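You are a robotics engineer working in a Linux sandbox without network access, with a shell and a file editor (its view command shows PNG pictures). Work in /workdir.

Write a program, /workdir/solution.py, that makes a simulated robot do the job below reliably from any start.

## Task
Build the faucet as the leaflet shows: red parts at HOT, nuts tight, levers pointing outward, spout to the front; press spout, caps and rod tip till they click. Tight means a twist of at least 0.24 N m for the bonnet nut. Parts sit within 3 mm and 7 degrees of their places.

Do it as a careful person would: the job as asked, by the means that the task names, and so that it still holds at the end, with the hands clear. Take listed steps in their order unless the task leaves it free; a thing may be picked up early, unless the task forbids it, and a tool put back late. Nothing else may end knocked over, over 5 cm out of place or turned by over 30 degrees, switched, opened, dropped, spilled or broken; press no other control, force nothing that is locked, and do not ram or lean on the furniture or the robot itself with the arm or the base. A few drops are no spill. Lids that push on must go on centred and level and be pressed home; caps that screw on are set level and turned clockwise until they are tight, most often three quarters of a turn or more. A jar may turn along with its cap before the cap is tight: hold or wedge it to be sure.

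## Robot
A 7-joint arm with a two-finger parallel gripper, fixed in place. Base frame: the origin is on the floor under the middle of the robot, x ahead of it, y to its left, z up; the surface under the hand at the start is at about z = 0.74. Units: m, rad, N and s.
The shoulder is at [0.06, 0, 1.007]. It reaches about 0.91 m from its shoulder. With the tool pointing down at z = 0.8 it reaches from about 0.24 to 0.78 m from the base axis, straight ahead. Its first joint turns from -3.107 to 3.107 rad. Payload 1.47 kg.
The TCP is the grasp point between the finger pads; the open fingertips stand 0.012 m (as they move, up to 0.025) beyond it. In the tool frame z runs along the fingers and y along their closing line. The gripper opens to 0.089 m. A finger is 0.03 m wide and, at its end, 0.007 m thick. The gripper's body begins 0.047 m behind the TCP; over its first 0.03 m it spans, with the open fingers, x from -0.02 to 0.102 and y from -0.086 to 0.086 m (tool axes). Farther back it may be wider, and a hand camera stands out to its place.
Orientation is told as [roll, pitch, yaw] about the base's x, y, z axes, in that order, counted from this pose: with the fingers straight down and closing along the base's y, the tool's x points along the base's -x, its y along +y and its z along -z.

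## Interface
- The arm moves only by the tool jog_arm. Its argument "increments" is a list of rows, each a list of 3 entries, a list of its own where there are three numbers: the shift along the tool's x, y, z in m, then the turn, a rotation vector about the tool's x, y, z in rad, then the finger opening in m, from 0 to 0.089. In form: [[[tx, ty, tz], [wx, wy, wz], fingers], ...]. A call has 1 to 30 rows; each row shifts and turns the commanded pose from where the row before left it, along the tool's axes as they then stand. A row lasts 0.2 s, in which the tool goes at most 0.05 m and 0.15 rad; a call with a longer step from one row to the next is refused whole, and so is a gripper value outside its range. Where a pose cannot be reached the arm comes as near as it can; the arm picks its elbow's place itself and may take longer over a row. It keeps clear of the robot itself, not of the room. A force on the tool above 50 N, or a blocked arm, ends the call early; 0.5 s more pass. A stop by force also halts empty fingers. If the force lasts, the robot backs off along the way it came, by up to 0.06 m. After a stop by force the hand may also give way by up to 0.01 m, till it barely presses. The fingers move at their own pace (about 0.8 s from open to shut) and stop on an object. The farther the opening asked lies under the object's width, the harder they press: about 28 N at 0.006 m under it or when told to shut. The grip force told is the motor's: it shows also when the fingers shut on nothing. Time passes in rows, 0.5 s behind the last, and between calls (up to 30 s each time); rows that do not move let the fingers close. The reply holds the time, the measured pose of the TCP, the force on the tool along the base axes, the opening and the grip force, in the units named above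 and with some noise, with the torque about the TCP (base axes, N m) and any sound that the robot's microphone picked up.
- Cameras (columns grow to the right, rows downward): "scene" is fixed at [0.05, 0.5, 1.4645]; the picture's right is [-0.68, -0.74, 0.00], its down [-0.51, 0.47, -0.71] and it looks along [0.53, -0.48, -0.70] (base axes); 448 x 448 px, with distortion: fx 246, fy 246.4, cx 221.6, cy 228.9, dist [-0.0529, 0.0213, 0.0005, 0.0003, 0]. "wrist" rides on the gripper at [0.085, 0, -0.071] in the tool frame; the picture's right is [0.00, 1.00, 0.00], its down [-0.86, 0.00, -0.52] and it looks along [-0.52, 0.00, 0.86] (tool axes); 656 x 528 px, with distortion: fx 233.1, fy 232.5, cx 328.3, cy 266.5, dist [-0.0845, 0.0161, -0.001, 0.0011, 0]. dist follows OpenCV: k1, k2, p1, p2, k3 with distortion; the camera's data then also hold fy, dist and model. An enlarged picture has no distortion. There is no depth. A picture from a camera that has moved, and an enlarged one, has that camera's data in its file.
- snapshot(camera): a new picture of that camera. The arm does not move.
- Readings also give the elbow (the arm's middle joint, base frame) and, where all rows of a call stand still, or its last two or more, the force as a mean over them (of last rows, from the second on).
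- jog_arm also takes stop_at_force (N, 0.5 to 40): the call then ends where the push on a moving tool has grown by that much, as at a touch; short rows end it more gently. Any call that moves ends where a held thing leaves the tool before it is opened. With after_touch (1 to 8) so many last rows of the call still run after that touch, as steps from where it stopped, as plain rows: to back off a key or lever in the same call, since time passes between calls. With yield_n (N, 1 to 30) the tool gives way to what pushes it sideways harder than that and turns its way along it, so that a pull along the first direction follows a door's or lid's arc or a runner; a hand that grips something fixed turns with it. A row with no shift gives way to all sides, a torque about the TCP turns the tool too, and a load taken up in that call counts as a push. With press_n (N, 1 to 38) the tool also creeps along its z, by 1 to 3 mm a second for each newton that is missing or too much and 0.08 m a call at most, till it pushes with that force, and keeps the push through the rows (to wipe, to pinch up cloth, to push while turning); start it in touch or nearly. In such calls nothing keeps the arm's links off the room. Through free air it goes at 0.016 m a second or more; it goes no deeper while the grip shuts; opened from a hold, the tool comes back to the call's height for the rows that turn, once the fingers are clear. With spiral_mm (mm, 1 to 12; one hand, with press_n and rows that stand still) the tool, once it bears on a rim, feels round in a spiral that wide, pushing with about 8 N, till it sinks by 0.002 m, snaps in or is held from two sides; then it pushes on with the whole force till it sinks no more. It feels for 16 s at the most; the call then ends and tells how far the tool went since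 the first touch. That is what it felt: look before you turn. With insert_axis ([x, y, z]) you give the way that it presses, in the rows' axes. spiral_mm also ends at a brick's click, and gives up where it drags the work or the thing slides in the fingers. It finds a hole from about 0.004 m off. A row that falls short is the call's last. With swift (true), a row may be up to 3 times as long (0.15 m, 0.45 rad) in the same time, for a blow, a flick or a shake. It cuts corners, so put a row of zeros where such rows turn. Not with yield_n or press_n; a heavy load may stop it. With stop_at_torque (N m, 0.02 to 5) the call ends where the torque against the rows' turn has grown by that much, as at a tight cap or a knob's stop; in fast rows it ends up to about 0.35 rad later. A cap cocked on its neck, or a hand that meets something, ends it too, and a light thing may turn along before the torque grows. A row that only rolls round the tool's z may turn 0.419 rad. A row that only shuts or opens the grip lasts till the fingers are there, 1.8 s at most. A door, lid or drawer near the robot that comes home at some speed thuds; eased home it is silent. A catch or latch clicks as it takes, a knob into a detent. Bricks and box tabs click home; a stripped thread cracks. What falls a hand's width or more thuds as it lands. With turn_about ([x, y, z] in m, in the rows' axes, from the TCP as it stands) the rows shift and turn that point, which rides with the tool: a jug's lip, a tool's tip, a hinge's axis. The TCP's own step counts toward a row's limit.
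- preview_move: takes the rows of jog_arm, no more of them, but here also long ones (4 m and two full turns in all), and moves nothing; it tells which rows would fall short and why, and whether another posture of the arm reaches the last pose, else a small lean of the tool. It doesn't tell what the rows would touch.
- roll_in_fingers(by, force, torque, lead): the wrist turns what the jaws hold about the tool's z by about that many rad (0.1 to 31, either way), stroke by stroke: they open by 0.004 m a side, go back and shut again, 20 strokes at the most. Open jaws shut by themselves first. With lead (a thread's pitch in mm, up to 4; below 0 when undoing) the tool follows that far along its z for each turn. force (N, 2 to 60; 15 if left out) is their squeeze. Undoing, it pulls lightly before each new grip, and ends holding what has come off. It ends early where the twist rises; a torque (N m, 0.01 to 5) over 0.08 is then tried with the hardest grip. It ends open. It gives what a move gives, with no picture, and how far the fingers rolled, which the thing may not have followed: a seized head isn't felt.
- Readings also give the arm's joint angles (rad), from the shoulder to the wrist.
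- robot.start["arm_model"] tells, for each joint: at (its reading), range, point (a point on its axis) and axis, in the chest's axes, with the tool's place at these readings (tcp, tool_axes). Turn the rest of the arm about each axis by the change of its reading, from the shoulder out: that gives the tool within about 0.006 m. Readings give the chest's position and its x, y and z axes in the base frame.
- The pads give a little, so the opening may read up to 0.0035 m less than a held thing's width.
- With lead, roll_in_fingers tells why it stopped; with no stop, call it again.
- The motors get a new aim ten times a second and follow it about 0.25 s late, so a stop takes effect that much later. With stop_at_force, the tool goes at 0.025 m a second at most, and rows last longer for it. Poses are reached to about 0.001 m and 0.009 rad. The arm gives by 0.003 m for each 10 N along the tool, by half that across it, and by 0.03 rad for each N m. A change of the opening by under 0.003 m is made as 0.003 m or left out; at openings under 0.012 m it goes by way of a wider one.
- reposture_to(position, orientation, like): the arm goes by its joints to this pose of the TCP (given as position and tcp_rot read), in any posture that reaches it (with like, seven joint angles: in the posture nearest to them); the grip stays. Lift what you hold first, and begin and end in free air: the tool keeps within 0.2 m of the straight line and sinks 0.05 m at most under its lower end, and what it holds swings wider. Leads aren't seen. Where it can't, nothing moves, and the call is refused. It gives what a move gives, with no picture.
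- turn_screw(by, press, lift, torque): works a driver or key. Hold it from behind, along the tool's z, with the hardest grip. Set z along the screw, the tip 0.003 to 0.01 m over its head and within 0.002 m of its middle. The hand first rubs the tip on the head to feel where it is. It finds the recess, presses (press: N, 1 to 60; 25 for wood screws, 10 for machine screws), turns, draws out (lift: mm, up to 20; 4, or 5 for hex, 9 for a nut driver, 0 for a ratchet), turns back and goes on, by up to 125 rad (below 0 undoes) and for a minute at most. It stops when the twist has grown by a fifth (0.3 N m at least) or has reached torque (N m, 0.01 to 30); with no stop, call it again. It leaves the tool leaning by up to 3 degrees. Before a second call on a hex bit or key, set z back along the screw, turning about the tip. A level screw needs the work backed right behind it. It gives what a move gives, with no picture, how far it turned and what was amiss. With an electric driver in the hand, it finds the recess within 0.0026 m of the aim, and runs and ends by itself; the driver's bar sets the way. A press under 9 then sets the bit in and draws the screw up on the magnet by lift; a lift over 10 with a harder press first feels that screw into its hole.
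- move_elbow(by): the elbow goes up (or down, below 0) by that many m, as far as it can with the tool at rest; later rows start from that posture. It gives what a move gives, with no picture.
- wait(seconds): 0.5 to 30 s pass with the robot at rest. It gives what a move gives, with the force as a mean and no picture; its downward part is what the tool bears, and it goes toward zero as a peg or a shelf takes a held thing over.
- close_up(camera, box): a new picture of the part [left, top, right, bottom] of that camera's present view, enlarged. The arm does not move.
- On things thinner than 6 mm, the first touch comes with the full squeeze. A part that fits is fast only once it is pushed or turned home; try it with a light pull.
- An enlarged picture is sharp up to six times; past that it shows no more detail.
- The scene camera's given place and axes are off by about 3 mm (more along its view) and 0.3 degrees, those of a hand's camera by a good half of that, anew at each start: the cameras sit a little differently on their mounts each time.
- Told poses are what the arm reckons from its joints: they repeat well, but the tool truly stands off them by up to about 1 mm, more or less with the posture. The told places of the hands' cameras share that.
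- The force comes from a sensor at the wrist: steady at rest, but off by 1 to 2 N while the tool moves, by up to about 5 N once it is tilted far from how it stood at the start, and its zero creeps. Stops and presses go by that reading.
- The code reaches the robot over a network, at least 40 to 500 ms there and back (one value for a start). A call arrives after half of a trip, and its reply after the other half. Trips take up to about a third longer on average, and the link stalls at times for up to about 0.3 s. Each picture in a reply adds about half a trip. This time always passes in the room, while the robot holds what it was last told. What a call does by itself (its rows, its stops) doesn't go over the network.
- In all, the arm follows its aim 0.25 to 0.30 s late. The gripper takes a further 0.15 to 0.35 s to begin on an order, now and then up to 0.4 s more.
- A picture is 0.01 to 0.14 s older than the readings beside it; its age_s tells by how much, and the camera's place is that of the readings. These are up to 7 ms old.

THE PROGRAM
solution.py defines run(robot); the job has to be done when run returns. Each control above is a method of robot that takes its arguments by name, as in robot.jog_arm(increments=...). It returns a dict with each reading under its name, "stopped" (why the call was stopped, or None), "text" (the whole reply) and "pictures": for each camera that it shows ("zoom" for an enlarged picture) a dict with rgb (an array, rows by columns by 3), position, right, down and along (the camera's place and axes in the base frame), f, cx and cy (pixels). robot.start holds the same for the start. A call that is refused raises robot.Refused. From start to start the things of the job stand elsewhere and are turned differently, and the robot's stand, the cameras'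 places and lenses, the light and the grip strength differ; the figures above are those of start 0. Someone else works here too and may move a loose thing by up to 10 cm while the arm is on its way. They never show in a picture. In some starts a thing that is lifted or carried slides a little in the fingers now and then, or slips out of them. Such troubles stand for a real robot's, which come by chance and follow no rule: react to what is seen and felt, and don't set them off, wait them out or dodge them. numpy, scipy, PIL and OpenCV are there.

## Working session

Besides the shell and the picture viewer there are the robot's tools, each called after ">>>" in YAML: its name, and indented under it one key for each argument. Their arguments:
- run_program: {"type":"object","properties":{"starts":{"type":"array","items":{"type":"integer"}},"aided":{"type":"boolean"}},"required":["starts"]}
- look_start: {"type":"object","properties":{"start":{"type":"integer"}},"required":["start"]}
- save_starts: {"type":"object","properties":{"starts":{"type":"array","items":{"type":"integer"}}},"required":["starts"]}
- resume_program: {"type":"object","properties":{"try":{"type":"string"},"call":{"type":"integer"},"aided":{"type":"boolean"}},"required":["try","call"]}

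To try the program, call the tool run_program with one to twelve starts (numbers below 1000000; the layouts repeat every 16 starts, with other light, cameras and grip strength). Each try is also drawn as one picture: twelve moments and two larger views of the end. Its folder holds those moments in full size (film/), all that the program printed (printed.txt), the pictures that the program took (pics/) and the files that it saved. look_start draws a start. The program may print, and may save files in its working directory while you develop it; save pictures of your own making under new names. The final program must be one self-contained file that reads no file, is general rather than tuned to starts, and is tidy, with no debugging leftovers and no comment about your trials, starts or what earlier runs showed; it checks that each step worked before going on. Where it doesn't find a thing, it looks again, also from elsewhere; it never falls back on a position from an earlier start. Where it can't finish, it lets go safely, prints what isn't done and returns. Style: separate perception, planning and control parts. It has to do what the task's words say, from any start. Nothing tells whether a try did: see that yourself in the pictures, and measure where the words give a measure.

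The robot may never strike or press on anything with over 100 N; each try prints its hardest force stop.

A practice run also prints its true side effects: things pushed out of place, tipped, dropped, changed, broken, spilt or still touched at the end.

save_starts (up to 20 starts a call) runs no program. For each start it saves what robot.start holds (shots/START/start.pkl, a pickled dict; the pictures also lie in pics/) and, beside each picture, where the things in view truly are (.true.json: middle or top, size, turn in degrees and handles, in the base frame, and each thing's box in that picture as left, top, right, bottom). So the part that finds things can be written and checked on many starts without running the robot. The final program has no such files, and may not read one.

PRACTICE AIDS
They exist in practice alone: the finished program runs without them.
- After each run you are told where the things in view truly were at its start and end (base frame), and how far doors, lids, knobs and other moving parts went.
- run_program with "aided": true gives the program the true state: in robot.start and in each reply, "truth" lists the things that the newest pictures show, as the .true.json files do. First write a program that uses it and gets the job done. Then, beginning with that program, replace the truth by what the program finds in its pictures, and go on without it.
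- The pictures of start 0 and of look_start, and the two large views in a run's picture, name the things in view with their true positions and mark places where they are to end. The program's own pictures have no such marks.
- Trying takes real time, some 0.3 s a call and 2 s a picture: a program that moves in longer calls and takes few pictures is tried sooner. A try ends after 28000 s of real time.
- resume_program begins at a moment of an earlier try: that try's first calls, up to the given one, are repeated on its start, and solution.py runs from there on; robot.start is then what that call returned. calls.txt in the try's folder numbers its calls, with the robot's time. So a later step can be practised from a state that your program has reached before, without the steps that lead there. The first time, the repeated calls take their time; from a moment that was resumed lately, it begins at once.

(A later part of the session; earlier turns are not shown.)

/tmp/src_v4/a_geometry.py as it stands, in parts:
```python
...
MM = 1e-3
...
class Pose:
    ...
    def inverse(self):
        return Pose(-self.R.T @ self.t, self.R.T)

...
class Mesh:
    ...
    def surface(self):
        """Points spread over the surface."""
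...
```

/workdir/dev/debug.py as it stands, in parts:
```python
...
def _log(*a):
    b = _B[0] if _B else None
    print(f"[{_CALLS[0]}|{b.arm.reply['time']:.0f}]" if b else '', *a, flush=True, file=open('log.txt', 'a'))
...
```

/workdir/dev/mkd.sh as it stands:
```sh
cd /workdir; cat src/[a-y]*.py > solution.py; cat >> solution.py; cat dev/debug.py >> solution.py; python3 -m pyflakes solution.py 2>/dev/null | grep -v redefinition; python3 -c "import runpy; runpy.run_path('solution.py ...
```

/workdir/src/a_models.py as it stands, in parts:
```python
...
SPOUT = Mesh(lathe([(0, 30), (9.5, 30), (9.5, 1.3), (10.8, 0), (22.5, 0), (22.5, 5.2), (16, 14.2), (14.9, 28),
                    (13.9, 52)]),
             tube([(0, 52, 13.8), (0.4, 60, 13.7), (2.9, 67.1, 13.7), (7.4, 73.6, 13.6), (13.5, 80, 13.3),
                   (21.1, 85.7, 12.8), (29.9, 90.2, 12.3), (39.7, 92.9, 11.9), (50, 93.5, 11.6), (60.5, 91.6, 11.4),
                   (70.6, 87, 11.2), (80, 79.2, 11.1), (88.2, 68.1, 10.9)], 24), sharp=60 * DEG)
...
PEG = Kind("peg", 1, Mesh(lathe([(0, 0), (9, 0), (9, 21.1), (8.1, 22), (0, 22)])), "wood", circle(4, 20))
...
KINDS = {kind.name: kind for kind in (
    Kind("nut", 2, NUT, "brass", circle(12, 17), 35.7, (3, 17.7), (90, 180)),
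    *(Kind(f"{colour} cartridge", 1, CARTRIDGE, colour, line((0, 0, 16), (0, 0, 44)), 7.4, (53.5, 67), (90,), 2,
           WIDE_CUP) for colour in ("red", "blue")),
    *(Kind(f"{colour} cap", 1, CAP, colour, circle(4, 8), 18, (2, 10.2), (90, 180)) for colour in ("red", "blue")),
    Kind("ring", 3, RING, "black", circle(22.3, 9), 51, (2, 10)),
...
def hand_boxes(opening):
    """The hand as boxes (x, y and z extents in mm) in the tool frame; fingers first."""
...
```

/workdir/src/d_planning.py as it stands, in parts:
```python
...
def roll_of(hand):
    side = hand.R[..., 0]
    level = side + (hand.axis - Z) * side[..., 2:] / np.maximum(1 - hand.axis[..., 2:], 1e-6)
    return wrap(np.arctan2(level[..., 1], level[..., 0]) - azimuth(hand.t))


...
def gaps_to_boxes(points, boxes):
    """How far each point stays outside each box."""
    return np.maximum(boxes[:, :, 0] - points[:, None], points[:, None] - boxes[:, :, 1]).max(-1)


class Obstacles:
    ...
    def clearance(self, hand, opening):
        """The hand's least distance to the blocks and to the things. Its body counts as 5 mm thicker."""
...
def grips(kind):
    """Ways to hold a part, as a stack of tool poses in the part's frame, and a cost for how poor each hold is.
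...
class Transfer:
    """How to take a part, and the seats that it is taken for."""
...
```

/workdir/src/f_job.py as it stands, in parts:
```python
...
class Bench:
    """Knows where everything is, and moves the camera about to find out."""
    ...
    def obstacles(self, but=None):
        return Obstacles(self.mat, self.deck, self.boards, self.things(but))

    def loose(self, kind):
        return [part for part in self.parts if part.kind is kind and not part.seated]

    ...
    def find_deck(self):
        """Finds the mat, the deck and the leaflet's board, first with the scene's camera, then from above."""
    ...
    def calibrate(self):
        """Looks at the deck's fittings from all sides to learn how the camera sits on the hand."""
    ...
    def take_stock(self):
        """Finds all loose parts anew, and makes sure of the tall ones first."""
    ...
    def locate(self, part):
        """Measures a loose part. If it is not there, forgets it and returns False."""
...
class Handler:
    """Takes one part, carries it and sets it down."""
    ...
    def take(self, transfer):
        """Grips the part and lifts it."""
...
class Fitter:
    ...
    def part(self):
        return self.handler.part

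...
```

```bash
cd /workdir && cat > dev/take_test.py <<'E'
def run(robot):
    bench = Bench(robot); bench.find_deck(); bench.calibrate(); bench.take_stock()
    kind = KINDS['spout']; part = bench.loose(kind)[0]; arm = bench.arm
    stack, costs = grips(kind); bench.locate(part); o = bench.obstacles(part); bench.locate(bench.loose(PEG)[0])
    K = [k for k in range(len(costs)) if np.linalg.norm(stack[k].inverse().t / MM - [19.1, 0, 54.1]) < .2 and abs(roll_of(part.pose @ stack[k]) - .97) < .1]
    g = stack[K[0]]; _log(K, o.clearance(part.pose @ g, .043))
    old = arm.note
    def note(reply, aim=None):
        _log('   ', np.round(reply['joint angles'], 2), reply['elbow'], reply['contact_force'], aim and ((np.array(reply['position']) - aim.t) / MM).round(1), reply['stopped']); old(reply, aim)
    arm.note = note
    with suppress(Trouble): Handler(bench, part).take(Transfer(0, g, .043, []))
    robot.snapshot(camera='scene')
E
sh dev/mkd.sh < dev/take_test.py; sed -n '476,482p' runs/031_start28/calls.txt
```

```text
476 1027.9 s jog_arm
477 1027.9 s close_up
478 1029.1 s jog_arm
479 1029.8 s jog_arm
480 1030.6 s jog_arm
481 1033.2 s jog_arm
482 1034.2 s jog_arm
```

>>> run_program:
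  starts: [28]
  aided: true

```text
start 28: the program ran to its end; ended at 189 s after 75 calls; force stops 0; side effects: fc spout is still touched; picture: runs/033_start28/film.png
truly, at the start (base frame, m): red cartridge middle [0.626, 0.357, 0.785], turned -45.0 degrees; chrome bell cover middle [0.799, 0.211, 0.762], turned 99.0 degrees; faucet lever middle [0.528, 0.199, 0.757], turned 117.0 degrees; blue cartridge middle [0.343, 0.64, 0.785], turned -45.0 degrees; chrome bell cover middle [0.013, 0.601, 0.768], turned -123.0 degrees; faucet lever middle [0.173, 0.527, 0.757], turned 135.0 degrees; black base ring middle [0.114, 0.489, 0.754], turned -35.0 degrees; black base ring middle [0.419, 0.226, 0.754], turned 95.0 degrees; black base ring middle [0.562, 0.28, 0.754], turned -45.0 degrees; drain lift rod middle [0.198, 0.651, 0.794], turned -45.0 degrees; bonnet nut middle [0.684, 0.294, 0.758], turned 58.0 degrees; red index cap middle [0.469, 0.32, 0.755], turned -146.0 degrees; bonnet nut middle [0.29, 0.693, 0.758], turned -45.0 degrees; blue index cap middle [0.111, 0.665, 0.755], turned -48.0 degrees; faucet spout middle [0.608, 0.115, 0.765], turned 50.0 degrees; brass rod tip middle [0.317, 0.34, 0.757], turned 174.0 degrees
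truly, at the end (base frame, m): red cartridge middle [0.626, 0.357, 0.785], turned -45.0 degrees; chrome bell cover middle [0.799, 0.211, 0.762], turned 99.0 degrees; faucet lever middle [0.528, 0.199, 0.757], turned 117.0 degrees; blue cartridge middle [0.343, 0.64, 0.785], turned -45.0 degrees; chrome bell cover middle [0.013, 0.601, 0.768], turned -123.0 degrees; faucet lever middle [0.173, 0.527, 0.757], turned 135.0 degrees; black base ring middle [0.114, 0.489, 0.754], turned -35.0 degrees; black base ring middle [0.419, 0.226, 0.754], turned 95.0 degrees; black base ring middle [0.562, 0.28, 0.754], turned -45.0 degrees; drain lift rod middle [0.198, 0.651, 0.794], turned -45.0 degrees; bonnet nut middle [0.684, 0.294, 0.758], turned 58.0 degrees; red index cap middle [0.469, 0.32, 0.755], turned -146.0 degrees; bonnet nut middle [0.29, 0.693, 0.758], turned -45.0 degrees; blue index cap middle [0.111, 0.665, 0.755], turned -48.0 degrees; faucet spout middle [0.609, 0.113, 0.766], turned 72.0 degrees; brass rod tip middle [0.317, 0.34, 0.757], turned 174.0 degrees
```

```bash
cd /workdir && tail -16 runs/033_start28/log.txt | cut -c1-250
```

```text
[53|142]   locate spout s=0.27 at [-49.6 539.7 740.8] moved [ 11.5 -44.4   0.3] tilt 0.8 yaw 147 err [-689.2  445.7   27.7] tilt 96 yaw 50.0
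[57|156]   locate spout s=0.58 at [668.6 146.1 772.2] moved [ 2.3  1.3 -1. ] tilt 97.5 yaw 155 err [ 4.3  0.9 -0.6] tilt 96 yaw 50.0
[59|161] spot [('peg', 1.01, [-80, -340])] missing []
[63|172]   locate spout s=0.74 at [668.6 145.7 772.3] moved [-0.  -0.6  1.4] tilt 96.2 yaw 155 err [4.3 0.3 0.8] tilt 96 yaw 50.0
[67|179]   locate peg s=0.73 at [632.8 166.9 749.1] moved [0.2 0.1 0.1] tilt 0.2 yaw -14 
[67|179] [336] (np.float64(0.005950714192893836), np.float64(0.02))
[68|179]     [-1.46  1.51  1.26  2.14 -0.6   0.42 -1.27] [0.141, -0.2859, 1.0099] [0.2, 0.1, -0.5] [-0.3  0.1 -0.3] None
[69|182]   take spout s=0.65 d(tool)=[-0.  -0.7 -0.1] err [3.6 0.5 0.8] tilt 96 yaw 50.0
[70|182]     [-1.43  1.5   1.25  2.13 -0.61  0.39 -1.26] [0.15, -0.2841, 1.0101] [-0.2, 0.0, -0.2] [-0.5 -0.4  0.6] None
[71|183]     [-1.43  1.51  1.25  2.13 -0.61  0.39 -1.26] [0.15, -0.284, 1.009] [0.0, -0.1, -0.4] [-0.7 -0.4 -0.4] None
[72|184]     [-1.43  1.51  1.25  2.13 -0.61  0.39 -1.26] [0.1512, -0.2831, 1.0089] [0.0, 0.1, -0.4] [ 0.8 -0.1 -0.3] None
[73|184]     [-1.43  1.5   1.25  2.13 -0.6   0.4  -1.25] [0.1521, -0.2828, 1.0111] [0.0, 0.2, -0.4] [0.2 0.2 0.1] None
[74|185]     [-1.32  1.52  1.21  2.08 -0.62  0.33 -1.24] [0.182, -0.2721, 1.0031] [-0.3, 0.4, 0.0] [-11.3 -21.4  11.7] stopped in row 15: the force on the tool changed by as much as was asked; the commanded pose now lies on the row's line, as far alo
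[74|189]     touch [-11.3 -21.4  11.7] F [-0.3  0.2  0.4]
[74|189] TROUBLE something is in the way at the spout at [0.631 0.074 0.791] in ['_run_code', '<module>', 'run', 'run', 'take']
[75|189] END real 244s cpu 141s 310MB
```

```bash
cd /workdir && cat > /tmp/g1.py <<'E'
exec(open('/workdir/dev/lib.py').read())
k=KINDS['spout']; stack,costs=grips(k); print(len(costs))
for ref in ([19.1,0,54.1],[13.1,0,54.1],[8.6,0,54.1],[21.2,0,52],[0,0,59.7],[-42,0,35.1]):
  for i in range(len(costs)):
    g=stack[i]
    if np.linalg.norm(g.inverse().t/MM-ref)<.2:
        p=g.inverse()(SPOUT.surface[SPOUT.surface[:,2]>.06])
        out=[]
        for back in (0,10,20,30,40):
            G=gaps_to_boxes(p+Z*back*MM,hand_boxes(.0428)*MM); out.append((round(G.min()/MM,1),int(G.min(0).argmin())))
        print(ref,i,'nose',(g.R.T@X).round(1),out)
E
python3 /tmp/g1.py | sed 's/np.float64//g'
```

```text
2436
[19.1, 0, 54.1] 335 nose [-0.8  0.   0.5] [((7.8), 4), ((7.8), 4), ((7.8), 4), ((7.8), 4), ((8.8), 4)]
[19.1, 0, 54.1] 336 nose [-0. -1.  0.] [((-0.1), 5), ((-0.5), 5), ((-0.5), 5), ((-0.5), 4), ((0.0), 4)]
[13.1, 0, 54.1] 346 nose [-0.8  0.   0.5] [((7.8), 0), ((7.8), 0), ((7.8), 0), ((7.8), 4), ((9.7), 0)]
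[13.1, 0, 54.1] 347 nose [-0. -1.  0.] [((3.3), 5), ((3.3), 5), ((3.3), 4), ((3.3), 4), ((4.2), 4)]
[13.1, 0, 54.1] 348 nose [ 0.  1. -0.] [((3.3), 1), ((3.3), 1), ((3.3), 0), ((3.3), 0), ((3.4), 0)]
[8.6, 0, 54.1] 364 nose [-0.8  0.   0.5] [((8.2), 4), ((8.2), 4), ((8.2), 4), ((8.3), 0), ((10.5), 4)]
[8.6, 0, 54.1] 365 nose [-0. -1.  0.] [((6.5), 5), ((6.5), 4), ((6.5), 4), ((6.5), 4), ((6.8), 4)]
[8.6, 0, 54.1] 366 nose [ 0.  1. -0.] [((5.9), 1), ((5.9), 0), ((5.9), 0), ((5.9), 0), ((6.5), 0)]
[21.2, 0, 52] 456 nose [-0.7  0.   0.7] [((7.8), 4), ((7.8), 4), ((7.8), 4), ((9.3), 0), ((13.1), 4)]
[21.2, 0, 52] 457 nose [-0. -1.  0.] [((5.8), 4), ((5.8), 4), ((5.8), 4), ((6.4), 4), ((8.0), 4)]
[21.2, 0, 52] 458 nose [ 0.  1. -0.] [((5.6), 1), ((5.6), 0), ((5.6), 0), ((5.6), 0), ((7.5), 0)]
[0, 0, 59.7] 0 nose [-1.  0.  0.] [((5.6), 8), ((7.8), 4), ((7.8), 4), ((7.8), 4), ((7.8), 4)]
[0, 0, 59.7] 1 nose [ 1. -0.  0.] [((4.3), 11), ((7.8), 0), ((7.8), 0), ((7.8), 0), ((7.8), 0)]
[-42, 0, 35.1] 818 nose [-0. -1. -0.] [((3.4), 4), ((3.4), 4), ((3.4), 4), ((5.5), 4), ((10.0), 4)]
[-42, 0, 35.1] 819 nose [ 0.4 -0.   0.9] [((7.8), 0), ((7.8), 0), ((7.8), 0), ((10.5), 4), ((16.2), 0)]
[-42, 0, 35.1] 820 nose [0. 1. 0.] [((3.4), 0), ((3.4), 0), ((3.4), 0), ((5.5), 0), ((10.3), 0)]
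```

```bash
cd /workdir && ls && wc -l src/* && cat src/a_geometry.py src/a_models.py
```

```text
dev
pics
runs
shots
solution.py
src
start0
  182 src/a_geometry.py
   99 src/a_models.py
  193 src/b_vision.py
  208 src/c_perception.py
  201 src/c_search.py
  321 src/d_planning.py
  155 src/e_control.py
  582 src/f_job.py
 1941 total
"""Assembles a three-hole faucet in the order of its leaflet.

The file has five parts: geometry and part models, perception, planning, control, and the job itself.
"""
import itertools
from contextlib import suppress
from dataclasses import dataclass
from functools import cache, cached_property

import cv2
import numpy as np
from scipy.optimize import least_squares
from scipy.spatial import cKDTree
from scipy.spatial.transform import Rotation

# ======================================================================================================
# Geometry and part models
# ======================================================================================================

MM = 1e-3
DEG = np.pi / 180
X, Y, Z = np.eye(3)


def unit(v):
    return v / (np.linalg.norm(v, axis=-1, keepdims=True) + 1e-12)


def wrap(angle, period=2 * np.pi):
    return (angle + period / 2) % period - period / 2


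def turn(rotation_vector):
    return Rotation.from_rotvec(rotation_vector).as_matrix()


def turn_vector(matrix):
    return Rotation.from_matrix(matrix).as_rotvec()


def swing(a, b):
    """Rotation vector of the shortest turn from direction a to direction b."""
    axis = np.cross(a, b)
    if np.linalg.norm(axis) < 1e-9:
        axis = np.cross(a, X if abs(a[0]) < 0.9 else Y) * 1e-9
    return unit(axis / np.linalg.norm(axis)) * np.arctan2(np.linalg.norm(axis), np.dot(a, b))


class Pose:
    """A rigid transform, or a stack of them."""

    def __init__(self, t=(0, 0, 0), R=None):
        self.t = np.array(t, float)
        self.R = np.eye(3) if R is None else np.array(R, float)

    def __matmul__(self, other):
        return Pose(self(other.t), self.R @ other.R)

    def __call__(self, points):
        return np.asarray(points) @ self.R.T + self.t

    def __getitem__(self, index):
        return Pose(self.t[index], self.R[index])

    def inverse(self):
        return Pose(-self.R.T @ self.t, self.R.T)

    def shifted(self, by):
        return Pose(self.t + by, self.R)

    def turned(self, rotation_vector, about=None):
        about, R = self.t if about is None else about, turn(rotation_vector)
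        return Pose(about + R @ (self.t - about), R @ self.R)

    @property
    def axis(self):
        return self.R[..., 2]

    @property
    def tilt(self):
        return np.arccos(np.clip(self.R[2, 2], -1, 1))

    @property
    def yaw(self):
        level = turn(swing(self.axis, Z)) @ self.R
        return np.arctan2(level[1, 0], level[0, 0])


def upright(t, yaw=0.0):
    return Pose(t, turn(Z * yaw))


def lathe(profile, sides=40):
    """Rings of a solid of revolution; the (radius, height) profile in mm has the solid on its left."""
    r, z = np.array(profile, float).T[:, :, None] * MM
    a = (np.arange(sides) + 0.5) * 2 * np.pi / sides
    return np.stack([r * np.cos(a), r * np.sin(a), z + 0 * a], -1)


def square(profile):
    """Like lathe, for a square section; the profile gives half widths."""
    return lathe([(w * np.sqrt(2), z) for w, z in profile], 4)


def box(x, y, z):
    """Rings of a box with the given extents in mm."""
    low, high = np.array([x, y, z], float).T * MM
    return (low + high) / 2 + square([(0, -1), (1, -1), (1, 1), (0, 1)]) / MM * (high - low) / 2


def tube(path, sides=32):
    """Rings of a tube with a closed far end, along a path of (x, z, radius) in mm."""
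    steps = unit(np.diff(np.array(path, float)[:, :2], axis=0))
    headings = np.arctan2(*np.vstack([steps[:1], steps[1:] + steps[:-1], steps[-1:]]).T)
    rings = [Pose([x * MM, 0, z * MM], turn(Y * heading))(lathe([(r, 0)], sides)[0])
             for (x, z, r), heading in zip(path, headings)]
    return np.array([*rings, np.tile(rings[-1].mean(0), (sides, 1))])


class Mesh:
    """A quad mesh joined from stacks of rings; folds sharper than `sharp` show as lines in a picture."""

    def __init__(self, *stacks, sharp=30 * DEG):
        self.stacks = stacks
        vertices, quads, edges, sides = [], [], [], []
        for rings in stacks:
            corner = sum(map(len, vertices)) + np.arange(rings[..., 0].size).reshape(rings.shape[:2])
            face = sum(map(len, quads)) + np.arange(corner[1:].size).reshape(corner[1:].shape)
            after = np.roll(corner, -1, 1)
            vertices.append(rings.reshape(-1, 3))
            quads.append(np.stack([corner[:-1], after[:-1], after[1:], corner[1:]], -1).reshape(-1, 4))
            edges += [np.stack([corner[1:-1], after[1:-1]], -1), np.stack([corner[:-1], corner[1:]], -1)]
            sides += [np.stack([face[:-1], face[1:]], -1), np.stack([np.roll(face, 1, 1), face], -1)]
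            if np.allclose(rings[0], rings[-1]):
                edges.append(np.stack([corner[0], after[0]], -1))
                sides.append(np.stack([face[-1], face[0]], -1))
        self.vertices = np.vstack(vertices)
        self.quads = q = self.vertices[np.vstack(quads)]
        self.edges = self.vertices[np.vstack([e.reshape(-1, 2) for e in edges])]
        self.sides = np.vstack([s.reshape(-1, 2) for s in sides])
        self.normals = unit(np.cross(q[:, 2] - q[:, 0], q[:, 3] - q[:, 1]) / MM ** 2)
        self.sharp = self.normals[self.sides].prod(1).sum(-1) < np.cos(sharp)
        low, high = self.vertices.min(0), self.vertices.max(0)
        self.centre = (low + high) / 2
        self.radius = np.linalg.norm(self.vertices - self.centre, axis=1).max()

    def faces_toward(self, eye):
        return ((eye - self.quads.mean(1)) * self.normals).sum(-1) > 0

    def hides(self, eye, points):
        """Which points lie behind this mesh as seen from the eye."""
        front = self.faces_toward(eye)
        corners, normals, rays = self.quads[front] - eye, self.normals[front], points - eye
        walls = np.cross(corners, np.roll(corners, -1, 1))
        behind = rays @ normals.T < (corners[:, 0] * normals).sum(-1) - 0.15 * MM
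        for k in range(4):
            behind &= rays @ walls[:, k].T <= 0
        return behind.any(1)

    def outline(self, eye, count):
        """Points on the folds and contours that the eye sees, and the lines' directions there."""
        front = self.faces_toward(eye)[self.sides]
        edges = self.edges[front.any(1) & (self.sharp | ~front.all(1))]
        steps = edges[:, 1] - edges[:, 0]
        lengths = np.linalg.norm(np.cross(steps, unit(edges[:, 0] - eye)), axis=1) + 1e-12
        ends = np.cumsum(lengths)
        marks = (np.arange(count) + 0.5) * ends[-1] / count
        k = np.searchsorted(ends, marks)
        points = edges[k, 1] - steps[k] * ((ends[k] - marks) / lengths[k])[:, None]
        seen = ~self.hides(eye, points)
        return points[seen], unit(steps[k])[seen]

    @cached_property
    def surface(self):
        """Points spread over the surface."""
        points, spacing = [], 3 * MM
        for a, b, c, d in self.quads:
            u, v = (np.linspace(0, 1, 2 + int(np.linalg.norm(side) / spacing))[:, None] for side in (c - d, d - a))
            near, far = a + u * (b - a), d + u * (c - d)
            points.append((near + v[:, None] * (far - near)).reshape(-1, 3))
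        points = np.vstack(points)
        return points[np.unique(np.round(points / spacing), axis=0, return_index=True)[1]]


# Parts stand on z = 0 with their axis along z; a lever's handle and the spout's nose point along x.
RING = Mesh(lathe([(20, 0), (25.5, 0), (25.5, 10), (19.9, 10), (19.2, 9.3), (19.2, 0.7), (20, 0)]))
CARTRIDGE = Mesh(lathe([(0, 0), (8.8, 0), (8.8, 26), (5.9, 26), (5.9, 51), (5.1, 51.8), (0, 51.8)], 32),
                 square([(3.7, 51.8), (3.7, 67.4), (0, 67.4)]),
                 lathe([(2, 67.4), (2, 72), (1.1, 73), (0, 73)], 16),
                 box((-12.7, 12.7), (-3.3, 3.3), (17.8, 21.8)))
NUT = Mesh(lathe([(15, 0), (17.85, 0), (17.85, 17.7), (7.3, 17.7), (6.6, 16.9), (6.6, 14), (15, 14), (15, 0)]))
BELL = Mesh(lathe([(19.5, 0), (22.5, 0), (22.5, 22), (21.6, 28), (13.8, 40.2), (11, 45), (6.7, 45), (6.7, 38),
                   (19.5, 22), (19.5, 0)]), sharp=50 * DEG)
LEVER = Mesh(lathe([(6.2, 0), (11, 0), (11, 16), (6.2, 16)]), square([(6.3, 16), (4.2, 16), (4.2, 0), (6.3, 0)]),
             Pose([0, 0, 7.8 * MM], turn(Y * np.pi / 2))(
                 lathe([(4.2, 10), (6.4, 50.6), (6.4, 58), (3.9, 62), (0, 62)], 24)), sharp=60 * DEG)
CAP = Mesh(lathe([(0, 6), (2.5, 6), (2.5, 0.7), (3.2, 0), (9, 0), (9, 10.2), (5.4, 12), (0, 13)]), sharp=40 * DEG)
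ROD = Mesh(lathe([(0, 0), (4, 0), (4, 84), (2, 84), (2, 88.4), (1.3, 89.3), (0, 89.3)], 24))
TIP = Mesh(lathe([(0, 6), (2.3, 6), (2.3, 0.7), (3, 0), (8, 0), (8, 13.1), (4.8, 15), (0, 16)]), sharp=40 * DEG)
SPOUT = Mesh(lathe([(0, 30), (9.5, 30), (9.5, 1.3), (10.8, 0), (22.5, 0), (22.5, 5.2), (16, 14.2), (14.9, 28),
                    (13.9, 52)]),
             tube([(0, 52, 13.8), (0.4, 60, 13.7), (2.9, 67.1, 13.7), (7.4, 73.6, 13.6), (13.5, 80, 13.3),
                   (21.1, 85.7, 12.8), (29.9, 90.2, 12.3), (39.7, 92.9, 11.9), (50, 93.5, 11.6), (60.5, 91.6, 11.4),
                   (70.6, 87, 11.2), (80, 79.2, 11.1), (88.2, 68.1, 10.9)], 24), sharp=60 * DEG)


def circle(radius, height):
    return lathe([(radius, height)], 10)[0]


def line(start, end):
    return np.linspace(start, end, 8) * MM


@dataclass(eq=False)
class Kind:
    """A kind of part: how many there are, how it looks, and where the fingers may hold it. Sizes are in mm."""
    name: str
    count: int
    mesh: Mesh
    colour: str
    marks: np.ndarray  # points that show this colour
    width: float = 0  # between the fingers
    band: tuple = (0, 0)  # the heights between which the fingers hold it
    falls: tuple = ()  # the tilts about x, in degrees, at which it can lie
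    sides: int = 0  # from how many sides it looks alike; 0 for a round part
    holder: object = None  # the kind of thing that it stands in or on at first

    def look(self, lying):
        """The colour and its marks. Upright chrome mirrors the mat, so only a hole in it shows; lying, it shines."""
        return ("chrome", circle(12, 14)) if lying and self.colour == "dark" else (self.colour, self.marks)


PEG = Kind("peg", 1, Mesh(lathe([(0, 0), (9, 0), (9, 21.1), (8.1, 22), (0, 22)])), "wood", circle(4, 20))
WIDE_CUP = Kind("wide cup", 2, Mesh(lathe([(9.3, 0), (15, 0), (15, 10), (9.3, 10), (9.3, 0)])), "wood", circle(12, 10))
TALL_CUP = Kind("tall cup", 1, Mesh(lathe([(4.5, 0), (11, 0), (11, 23), (4.5, 23), (4.5, 0)])), "wood", circle(8, 23))
KINDS = {kind.name: kind for kind in (
    Kind("nut", 2, NUT, "brass", circle(12, 17), 35.7, (3, 17.7), (90, 180)),
    *(Kind(f"{colour} cartridge", 1, CARTRIDGE, colour, line((0, 0, 16), (0, 0, 44)), 7.4, (53.5, 67), (90,), 2,
           WIDE_CUP) for colour in ("red", "blue")),
    *(Kind(f"{colour} cap", 1, CAP, colour, circle(4, 8), 18, (2, 10.2), (90, 180)) for colour in ("red", "blue")),
    Kind("ring", 3, RING, "black", circle(22.3, 9), 51, (2, 10)),
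    Kind("lever", 2, LEVER, "brass", line((15, 0, 9), (57, 0, 9)), 23.6, (2.5, 16), (90,), 1),
    Kind("tip", 1, TIP, "brass", circle(4, 10), 16, (2, 13.1), (90, 180)),
    Kind("rod", 1, ROD, "chrome", line((0, 0, 5), (0, 0, 88)), 8, (62, 84), (90,), 0, TALL_CUP),
    Kind("spout", 1, SPOUT, "chrome", SPOUT.stacks[1][1:-1].mean(1), 28.8, (35, 56), (96, -96), 1, PEG),
    Kind("bell", 2, BELL, "dark", circle(3, 45), 45, (6, 22), (90, 122, 180)))}

# The deck's frame lies on the mat under the spout's stub, with x to the rear.
SLAB = Mesh(box((-52, 52), (-145, 145), (0, 20)))
FLANGE = [(0, 20), (18.5, 20), (18.5, 22.7), (17.3, 24)]
VALVE = Mesh(lathe(FLANGE + [(14, 24), (14, 46), (10.5, 46), (9.5, 44.9), (9.5, 24), (0, 24)]))
STUB = Mesh(lathe(FLANGE + [(9, 24), (9, 54.5), (7.5, 56), (0, 56)]))
GUIDE = Mesh(lathe([(0, 20), (8, 20), (8, 42), (5.6, 42), (4.6, 40.8), (4.6, 24), (0, 24)]))
FITTINGS = {"left": (VALVE, Pose([0, 102 * MM, 0])), "right": (VALVE, Pose([0, -102 * MM, 0])),
            "stub": (STUB, Pose()), "guide": (GUIDE, Pose([37 * MM, 0, 0]))}
DECK = Mesh(*SLAB.stacks, *(pose(rings) for mesh, pose in FITTINGS.values() for rings in mesh.stacks))
SLAB_TOP = 20 * MM
DECK_BLOCKS = np.array([(52, 145, 20), (64, 30, 14), (30, 157, 14)]) * MM  # slab and cleats: half sizes and heights
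BOARD_FACE = Pose([0, 0, 5 * MM], turn(Y * 29 * DEG))  # the leaflet leans on a board behind the mat
BOARD = Mesh(BOARD_FACE(box((0, 2), (-210, 210), (0, 297))))
TABLE_HEIGHT = 0.74
MAT_THICKNESS = 9 * MM

WIDEST = 0.089


def fingertips(opening):
    """How far the fingertips stand beyond the TCP: the fingers swing on links 55 mm long."""
    return np.sqrt(0.055 ** 2 - (opening / 2 - 0.009) ** 2) - 0.030


def hand_boxes(opening):
    """The hand as boxes (x, y and z extents in mm) in the tool frame; fingers first."""
    gap, tip = opening / 2 / MM, fingertips(opening) / MM
    finger = [((-15, 15), (gap, gap + 7), (tip - 18, tip)), ((-15, 15), (gap, gap + 14), (tip - 40, tip - 16)),
              ((-15, 15), (gap + 3, gap + 27), (tip - 56, tip - 32)), ((-15, 15), (gap, gap + 42), (-85, tip - 52))]
    return np.array(finger + [(x, (-y[1], -y[0]), z) for x, y, z in finger] + [
        ((-21, 21), (-55, 55), (-80, -47)), ((-38, 38), (-58, 58), (-160, -80)), ((-62, -20), (-22, 22), (-140, -85)),
        ((66, 102), (-16, 16), (-92, -47)), ((20, 80), (-10, 10), (-135, -75)), ((-50, 50), (-50, 50), (-205, -160)),
        ((-110, 110), (-110, 110), (-290, -205))])
```

```bash
cd /workdir && cat src/d_planning.py
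```

```text
# ======================================================================================================
# Planning
# ======================================================================================================

SHOULDER = np.array([0.06, 0, 1.007])
DOWNWARD = np.diag([-1.0, 1, -1])


def azimuth(point):
    point = np.asarray(point)
    return np.arctan2(point[..., 1], point[..., 0] - SHOULDER[0])


def hand_pose(t, roll=0.0, lean=np.zeros(3)):
    """A tool pose: pointing down with its camera outward, then rolled about the vertical, then leaned."""
    return Pose(t, turn(lean) @ turn(Z * (azimuth(t) + np.pi + roll)) @ DOWNWARD)


def lookout(heading):
    """A tool pose high over the table."""
    return hand_pose([SHOULDER[0] + 0.47 * np.cos(heading), 0.47 * np.sin(heading), 1.1])


def lean_of(hand):
    return swing(-Z, hand.axis)


def roll_of(hand):
    side = hand.R[..., 0]
    level = side + (hand.axis - Z) * side[..., 2:] / np.maximum(1 - hand.axis[..., 2:], 1e-6)
    return wrap(np.arctan2(level[..., 1], level[..., 0]) - azimuth(hand.t))


def between(start, goal, roll, step):
    """Poses from start to goal that keep the last joint off its stops, and the roll at their end."""
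    lean, last_lean, last_roll = lean_of(start), lean_of(goal), roll_of(goal)
    if abs(wrap(last_roll - roll)) < 0.2:
        last_roll = roll + wrap(last_roll - roll)
    for count in itertools.count(1 + int(np.linalg.norm(goal.t - start.t) / step)):
        poses = [hand_pose(start.t + u * (goal.t - start.t), roll + u * (last_roll - roll),
                           lean + u * (last_lean - lean)) for u in np.linspace(0, 1, count + 1)]
        if all(np.trace(a.R.T @ b.R) > 1 + 2 * np.cos(0.14) for a, b in zip(poses, poses[1:])):
            return poses[1:], last_roll


def within_reach(hand):
    """The wrist's centre lies on a circle around the tool's axis; the arm has to span the way to it."""
    x, y, z = np.einsum("...ji,...j->i...", hand.R, SHOULDER - hand.t)
    span = np.hypot(np.hypot(x, y) - 0.076, z + 0.2467)
    return (0.2 < span) & (span < 0.635) & (abs(roll_of(hand)) < 2.25) & (hand.axis[..., 2] < -0.33)


def strain(hand):
    """A cost for how awkward it is for the arm to get to a pose from above; infinite where it cannot."""
    roll, lean = abs(roll_of(hand)), np.arccos(np.clip(-hand.axis[..., 2], -1, 1))
    cost = 0.1 * roll + np.maximum(roll - 1.8, 0) + 0.5 * lean + 1.5 * np.maximum(lean - 0.5, 0)
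    return np.where(within_reach(hand) & within_reach(hand.shifted(0.03 * (Z - hand.axis))), cost, np.inf)


def box_points(boxes, shares):
    """Points of the boxes, at the given shares of their extents."""
    shares = np.array(list(itertools.product(shares, repeat=3)))
    return (boxes[:, None, :, 0] + shares * np.diff(boxes)[:, None, :, 0]).reshape(-1, 3)


def gaps_to_boxes(points, boxes):
    """How far each point stays outside each box."""
    return np.maximum(boxes[:, :, 0] - points[:, None], points[:, None] - boxes[:, :, 1]).max(-1)


class Obstacles:
    """What the hand has to keep clear of: the table, the mat, the deck, the leaflet's board, and things."""

    def __init__(self, mat, deck, boards, things):
        self.mat, self.deck, self.floor = mat, deck, mat.frame.t[2]
        self.points = np.vstack([np.zeros((1, 3))] + [pose(mesh.surface) for mesh, pose in things])
        depth, length = mat.half
        self.blocks = [(pose.inverse(), np.array(extents, float)) for pose, extents in (
            (mat.frame, [[(-2, 2), (-2, 2), (-1, -MAT_THICKNESS)], [(-depth, depth), (-length, length), (-1, 0)]]),
            (deck, [[(-x, x), (-y, y), (-1, z)] for x, y, z in DECK_BLOCKS]),
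            *((board @ BOARD_FACE, [[(-0.008, 0.2), (-0.218, 0.218), (-0.1, 0.305)]]) for board in boards))]

    def room_at(self, spots):
        """How far spots are from the things, from the deck and from the mat's edges."""
        taken = cKDTree(np.vstack([self.points, self.deck(SLAB.surface)])[:, :2])
        return np.minimum(taken.query(spots[:, :2])[0], -beyond_edges(self.mat.frame, self.mat.half, spots).max(-1))

    def clearance(self, hand, opening):
        """The hand's least distance to the blocks and to the things. Its body counts as 5 mm thicker."""
        boxes = hand_boxes(opening) * MM
        boxes[8:] += [-5 * MM, 5 * MM]
        samples, near = hand(box_points(boxes, (0, 0.5, 1))), hand.inverse()(self.points)
        near = near[(abs(near[:, :2]) < 0.12).all(1) & (near[:, 2] < 0.05)]
        return (min(gaps_to_boxes(back(samples), extents).min() for back, extents in self.blocks),
                gaps_to_boxes(near, boxes).min(initial=0.02))

    def top_along(self, start, goal, width):
        """The height of the tallest thing within a strip between two points."""
        way, points = (goal - start)[:2], self.points[:, :2] - start[:2]
        share = np.clip(points @ way / (way @ way + 1e-9), 0, 1)
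        inside = np.linalg.norm(points - share[:, None] * way, axis=1) < width
        return self.points[inside, 2].max(initial=self.floor + 0.045)

    def hide(self, eye, point, radius):
        """Whether a thing stands in the line of sight to a ball."""
        sight = unit(eye - point)
        rays = self.points - point
        return bool(((np.linalg.norm(np.cross(rays, sight), axis=1) < 7 * MM) & (rays @ sight > radius)).any())


def plan_view(obstacles, mount, opening, point, radius, distance, roll, slant):
    """A tool pose from which the camera sees a ball, as near to the wished one as room and reach allow."""
    outward = np.cross(unit((point - SHOULDER) * [1, 1, 0]), Z)
    options = itertools.product((0, 0.2, 0.4, 0.6), (1, 1.25, 1.5), (0, 0.4, -0.4, 0.8, -0.8, 1.3, -1.3))
    fallback = None
    for lean, farther, aside in sorted(options, key=lambda o: 2 * o[0] + 3 * o[1] + abs(o[2])):
        hand = hand_pose(point, roll + aside, outward * lean)
        hand = hand.shifted(hand.R @ (distance * farther * np.array([np.sin(slant), 0, -np.cos(slant)]) - mount.t))
        if within_reach(hand) and min(obstacles.clearance(hand, opening)) > 0.012:
            if not obstacles.hide(hand(mount.t), point, radius):
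                return hand
            fallback = fallback or hand
    return fallback


def holds(kind):
    """Ways to have a part's axis between the pads: a cost, the fingers' lean from the axis, and a point of the
    axis by its height and by how far it lies off the pads' middle and behind their tips, in mm."""
    low, high = kind.band
    for lean, aside, rise in itertools.product(np.array([0, 8, -8, 16, -16, 24, -24, 33, -33, 45, -45]) * DEG,
                                               (0, 6, -6, 10.5, -10.5), (0, 1.5, 3.5, 7, 12)):
        touching = min(high - low - rise, (15 - aside * np.sign(lean)) / (abs(np.sin(lean)) + 1e-9))
        if touching > 4.4:
            yield 0.04 * abs(aside) + 0.03 * rise + 0.15 * max(9 - touching, 0), lean, low + rise, aside, 0
    along = np.linspace(low - high, high - low, 20) / 2
    for lean, side, aside, depth in itertools.product(np.arange(45, 158, 11.25) * DEG, (1, -1),
                                                      (0, 5, -5, 9, -9, 11.5, -11.5, 13), (1.4, 2.6, 4.5, 7, 11)):
        inset = np.minimum(15 - abs(aside + along * np.sin(lean)), depth + along * np.cos(lean))
        if (inset > 0).mean() * (high - low) > 4.4:
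            firm = np.clip(inset / 4, 0, 1).mean() * (high - low)
            yield (0.15 * max(9 - firm, 0) + 0.03 * max(16 - firm, 0) + 0.02 * abs(aside) + 0.03 * (11 - depth),
                   side * lean, (low + high) / 2, side * aside, depth)


def spins(kind):
    """The turns about its axis from which a part can be gripped."""
    return [upright([0, 0, 0], angle) for angle in np.arange(0, 360, 90 if kind.sides else 10) * DEG]


@cache
def grips(kind):
    """Ways to hold a part, as a stack of tool poses in the part's frame, and a cost for how poor each hold is.
    The spins of one hold follow each other."""
    costs, poses, turns = [], [], spins(kind)
    boxes = np.vstack([hand_boxes((kind.width + spare) * MM) for spare in (0, 14)]) * MM
    points = kind.mesh.surface[::len(kind.mesh.surface) // 500 + 1]
    for cost, lean, height, aside, depth in holds(kind):
        R = turn(Y * lean) @ DOWNWARD
        grip = Pose(Z * height * MM - R @ [aside * MM, 0, fingertips(kind.width * MM) - depth * MM], R)
        for spin in turns:
            pose = spin @ grip
            if kind.sides or spin is turns[0]:
                clear = gaps_to_boxes(pose.inverse()(points), boxes).min() > -0.8 * MM
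            if clear:
                costs.append(cost + 2.5 * min(abs(lean), 0.8))
                poses.append(pose)
    return Pose([pose.t for pose in poses], [pose.R for pose in poses]), np.array(costs)


def bottom(kind, pose):
    return pose(kind.mesh.vertices)[:, 2].min()


def grip_costs(obstacles, kind, pose):
    """The strain of each grip on a part at a pose; infinite where the hand would be in the ground."""
    hands = pose @ grips(kind)[0]
    corners = box_points(hand_boxes(kind.width * MM)[[0, 4, -1]] * MM, (0, 1))
    fit = (hands.R[:, 2] @ corners.T).min(1) + hands.t[:, 2] > min(obstacles.floor, bottom(kind, pose))
    costs = np.full(len(fit), np.inf)
    costs[fit] = strain(hands[fit])
    return costs


def fall_costs(kind, seats):
    """A cost for letting go of a part higher up than at the lowest of the seats."""
    heights = np.array([bottom(kind, seat) for seat in seats])
    return 0.05 * (heights - heights.min()) / MM


def room_for(obstacles, kind, hand, margin=1.1 * MM):
    """A cost for the lack of room, and the finger opening, for taking or leaving a part with the hand at a pose.
    Returns None if the hand does not fit in."""
    width, options = kind.width * MM, []
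    if obstacles.clearance(hand, width - 3 * MM)[0] < margin:
        return None
    for spare, cost in ((14 * MM, 0), (8 * MM, 0.35)):
        if min(obstacles.clearance(hand, width + spare)) > margin:
            room = min(obstacles.clearance(hand.shifted(-hand.axis * 6 * MM), width + spare))
            options.append((cost + 0.25 * max(6 - room / MM, 0), width + spare))
    return min(options, default=None)


def plan_seat(obstacles, kind, grip, seats):
    """Which of the seats suits a held part best, and the opening to let go with. None if none does."""
    turns = [Pose()] if kind.sides else spins(kind)
    options = [(strain(seat @ spin @ grip) + fall, seat @ spin)
               for seat, fall in zip(seats, fall_costs(kind, seats)) for spin in turns]
    plan, limit = None, np.inf
    for cost, seat in sorted(options, key=lambda option: option[0]):
        room = cost < limit and room_for(obstacles, kind, seat @ grip, margin=-1 * MM)
        if room and cost + room[0] < limit:
            plan, limit = (seat, room[1]), cost + room[0]
    return plan


@dataclass
class Transfer:
    """How to take a part, and the seats that it is taken for."""
    cost: float
    grip: Pose
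    opening: float
    seats: list


def plan_transfer(obstacles, kind, pose, seats, shunned=(), limit=np.inf):
    """The best way to take a part so that it can be brought to one of the seats; a round part may arrive in any
    spin. Hand orientations near the shunned ones cost extra. Returns None if no way costs less than the limit."""
    @cache
    def arrival(hold):
        options = at_seats[:, hold]
        for index in np.argsort(options, axis=None)[:16]:
            seat, spin = divmod(index, alike)
            if options[seat, spin] < np.inf and room_for(obstacles, kind, seats[seat] @ stack[hold * alike + spin]):
                return options[seat, spin]
        return np.inf

    if not seats:
        return None
    (stack, costs), alike, transfer = grips(kind), 1 if kind.sides else len(spins(kind)), None
    at_seats = np.array([(grip_costs(obstacles, kind, seat) + fall).reshape(-1, alike)
                         for seat, fall in zip(seats, fall_costs(kind, seats))], np.float32)
    costs = costs + grip_costs(obstacles, kind, pose)
    for hand in shunned:
        costs += ((pose.R @ stack.R) * hand.R).sum((1, 2)) > 1 + 2 * np.cos(25 * DEG)
    least = costs + np.repeat(at_seats.min((0, 2)), alike)
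    for k in np.argsort(least):
        if least[k] >= limit:
            break
        cost = costs[k] + arrival(k // alike)
        room = cost < limit and room_for(obstacles, kind, pose @ stack[k])
        if room and cost + room[0] < limit:
            transfer, limit = Transfer(cost + room[0], stack[k], room[1], seats), cost + room[0]
    return transfer


def releases(kind, rests):
    """Where a part may be let go to come to the rests: on the mat it can fall a little if the hand is in the way."""
    return [rest.shifted(Z * gap * MM) for rest in rests
            for gap in ([0] if kind.holder and rest.tilt < 0.1 else [0, 6, 12, 18])]


def plan_detour(obstacles, kind, pose, seats, rests):
    """The first transfer on a way to the seats that puts the part down at some of the rests, or None."""
    for _ in range(3):
        onward, limit = [], np.inf
        for rest in rests:
            transfer = plan_transfer(obstacles, kind, rest, seats, limit=limit)
            if transfer:
                onward, limit = [*onward, (transfer.cost, rest)], min(limit, transfer.cost + 0.5)
        good = [rest for cost, rest in onward if cost < limit]
        seats, rests = releases(kind, good), [rest for rest in rests if rest not in good]
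        transfer = plan_transfer(obstacles, kind, pose, seats)
        if transfer:
            return transfer
    return None


def plan_shove(obstacles, kind, pose):
    """Where the shut fingers start and end to shove a part into the open, or None.
    A lever that lies on its side is shoved across, so that it falls flat."""
    points, aim, plans = pose(kind.mesh.surface), pose(Z * np.mean(kind.band) * MM), []
    height = points[:, 2].min() + min(0.7 * np.ptp(points[:, 2]), 0.015) + fingertips(0)
    for angle, aside in itertools.product(np.arange(0, 360, 15) * DEG, (0, 0.007, -0.007, 0.012, -0.012)):
        way, left, _ = turn(Z * angle).T
        ahead = (points - aim)[abs((points - aim) @ left - aside) < 0.016] @ way
        spot = np.r_[(aim + left * aside + way * (ahead.min() - 0.011))[:2], height]
        start = hand_pose(spot, wrap(angle + np.pi / 2 - azimuth(spot), np.pi))
        end = start.shifted(way * 0.03)
        useful = kind.mesh is not LEVER or abs(way @ pose.axis) > 0.9 * np.sin(pose.tilt) - 0.05
        if useful and all(within_reach(hand) and min(obstacles.clearance(hand, 0)) > MM for hand in (start, end)):
            room = [obstacles.room_at(points[::10] + way * step) for step in (0.012, 0.026)]
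            plans.append((np.min(room) + np.mean(room) - abs(aside), start, end))
    return max(plans, key=lambda plan: plan[0])[1:] if plans else None


def free_spot(obstacles):
    """The place on the mat with the most room around it, rather near the robot than far."""
    mat = obstacles.mat
    spots = grid(mat.frame, *(np.arange(0.03 - half, half - 0.03, 0.01) for half in mat.half)).reshape(-1, 3)
    distances = np.linalg.norm((spots - SHOULDER)[:, :2], axis=1)
    return spots[np.argmax(obstacles.room_at(spots) - 0.3 * np.maximum(distances - 0.55, 0))]


def plan_way(obstacles, start, goal, opening, load=None):
    """Waypoints that go up, across above everything on the way, and down. `load` holds the points of a held
    part in the tool's frame. Near the end of the arm's reach the way up bends inward."""
    below = box_points(hand_boxes(opening) * MM, (0, 1))
    below = below if load is None else np.vstack([below, load])
    hang = max(-(below @ hand.R[2]).min() for hand in (start, *between(start, goal, roll_of(start), 1)[0]))
    height = obstacles.top_along(start.t, goal.t, 0.2) + hang + 0.018
    ends = []
    for hand in (start, goal):
        top = hand.shifted(Z * max(height - hand.t[2], 0))
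        for _ in range(8):
            if within_reach(hand_pose(top.t, 0, lean_of(top))):
                break
            top = top.shifted(unit((SHOULDER - top.t) * [1, 1, 0]) * 0.01)
        ends.append(top)
    return [*ends, goal]
```

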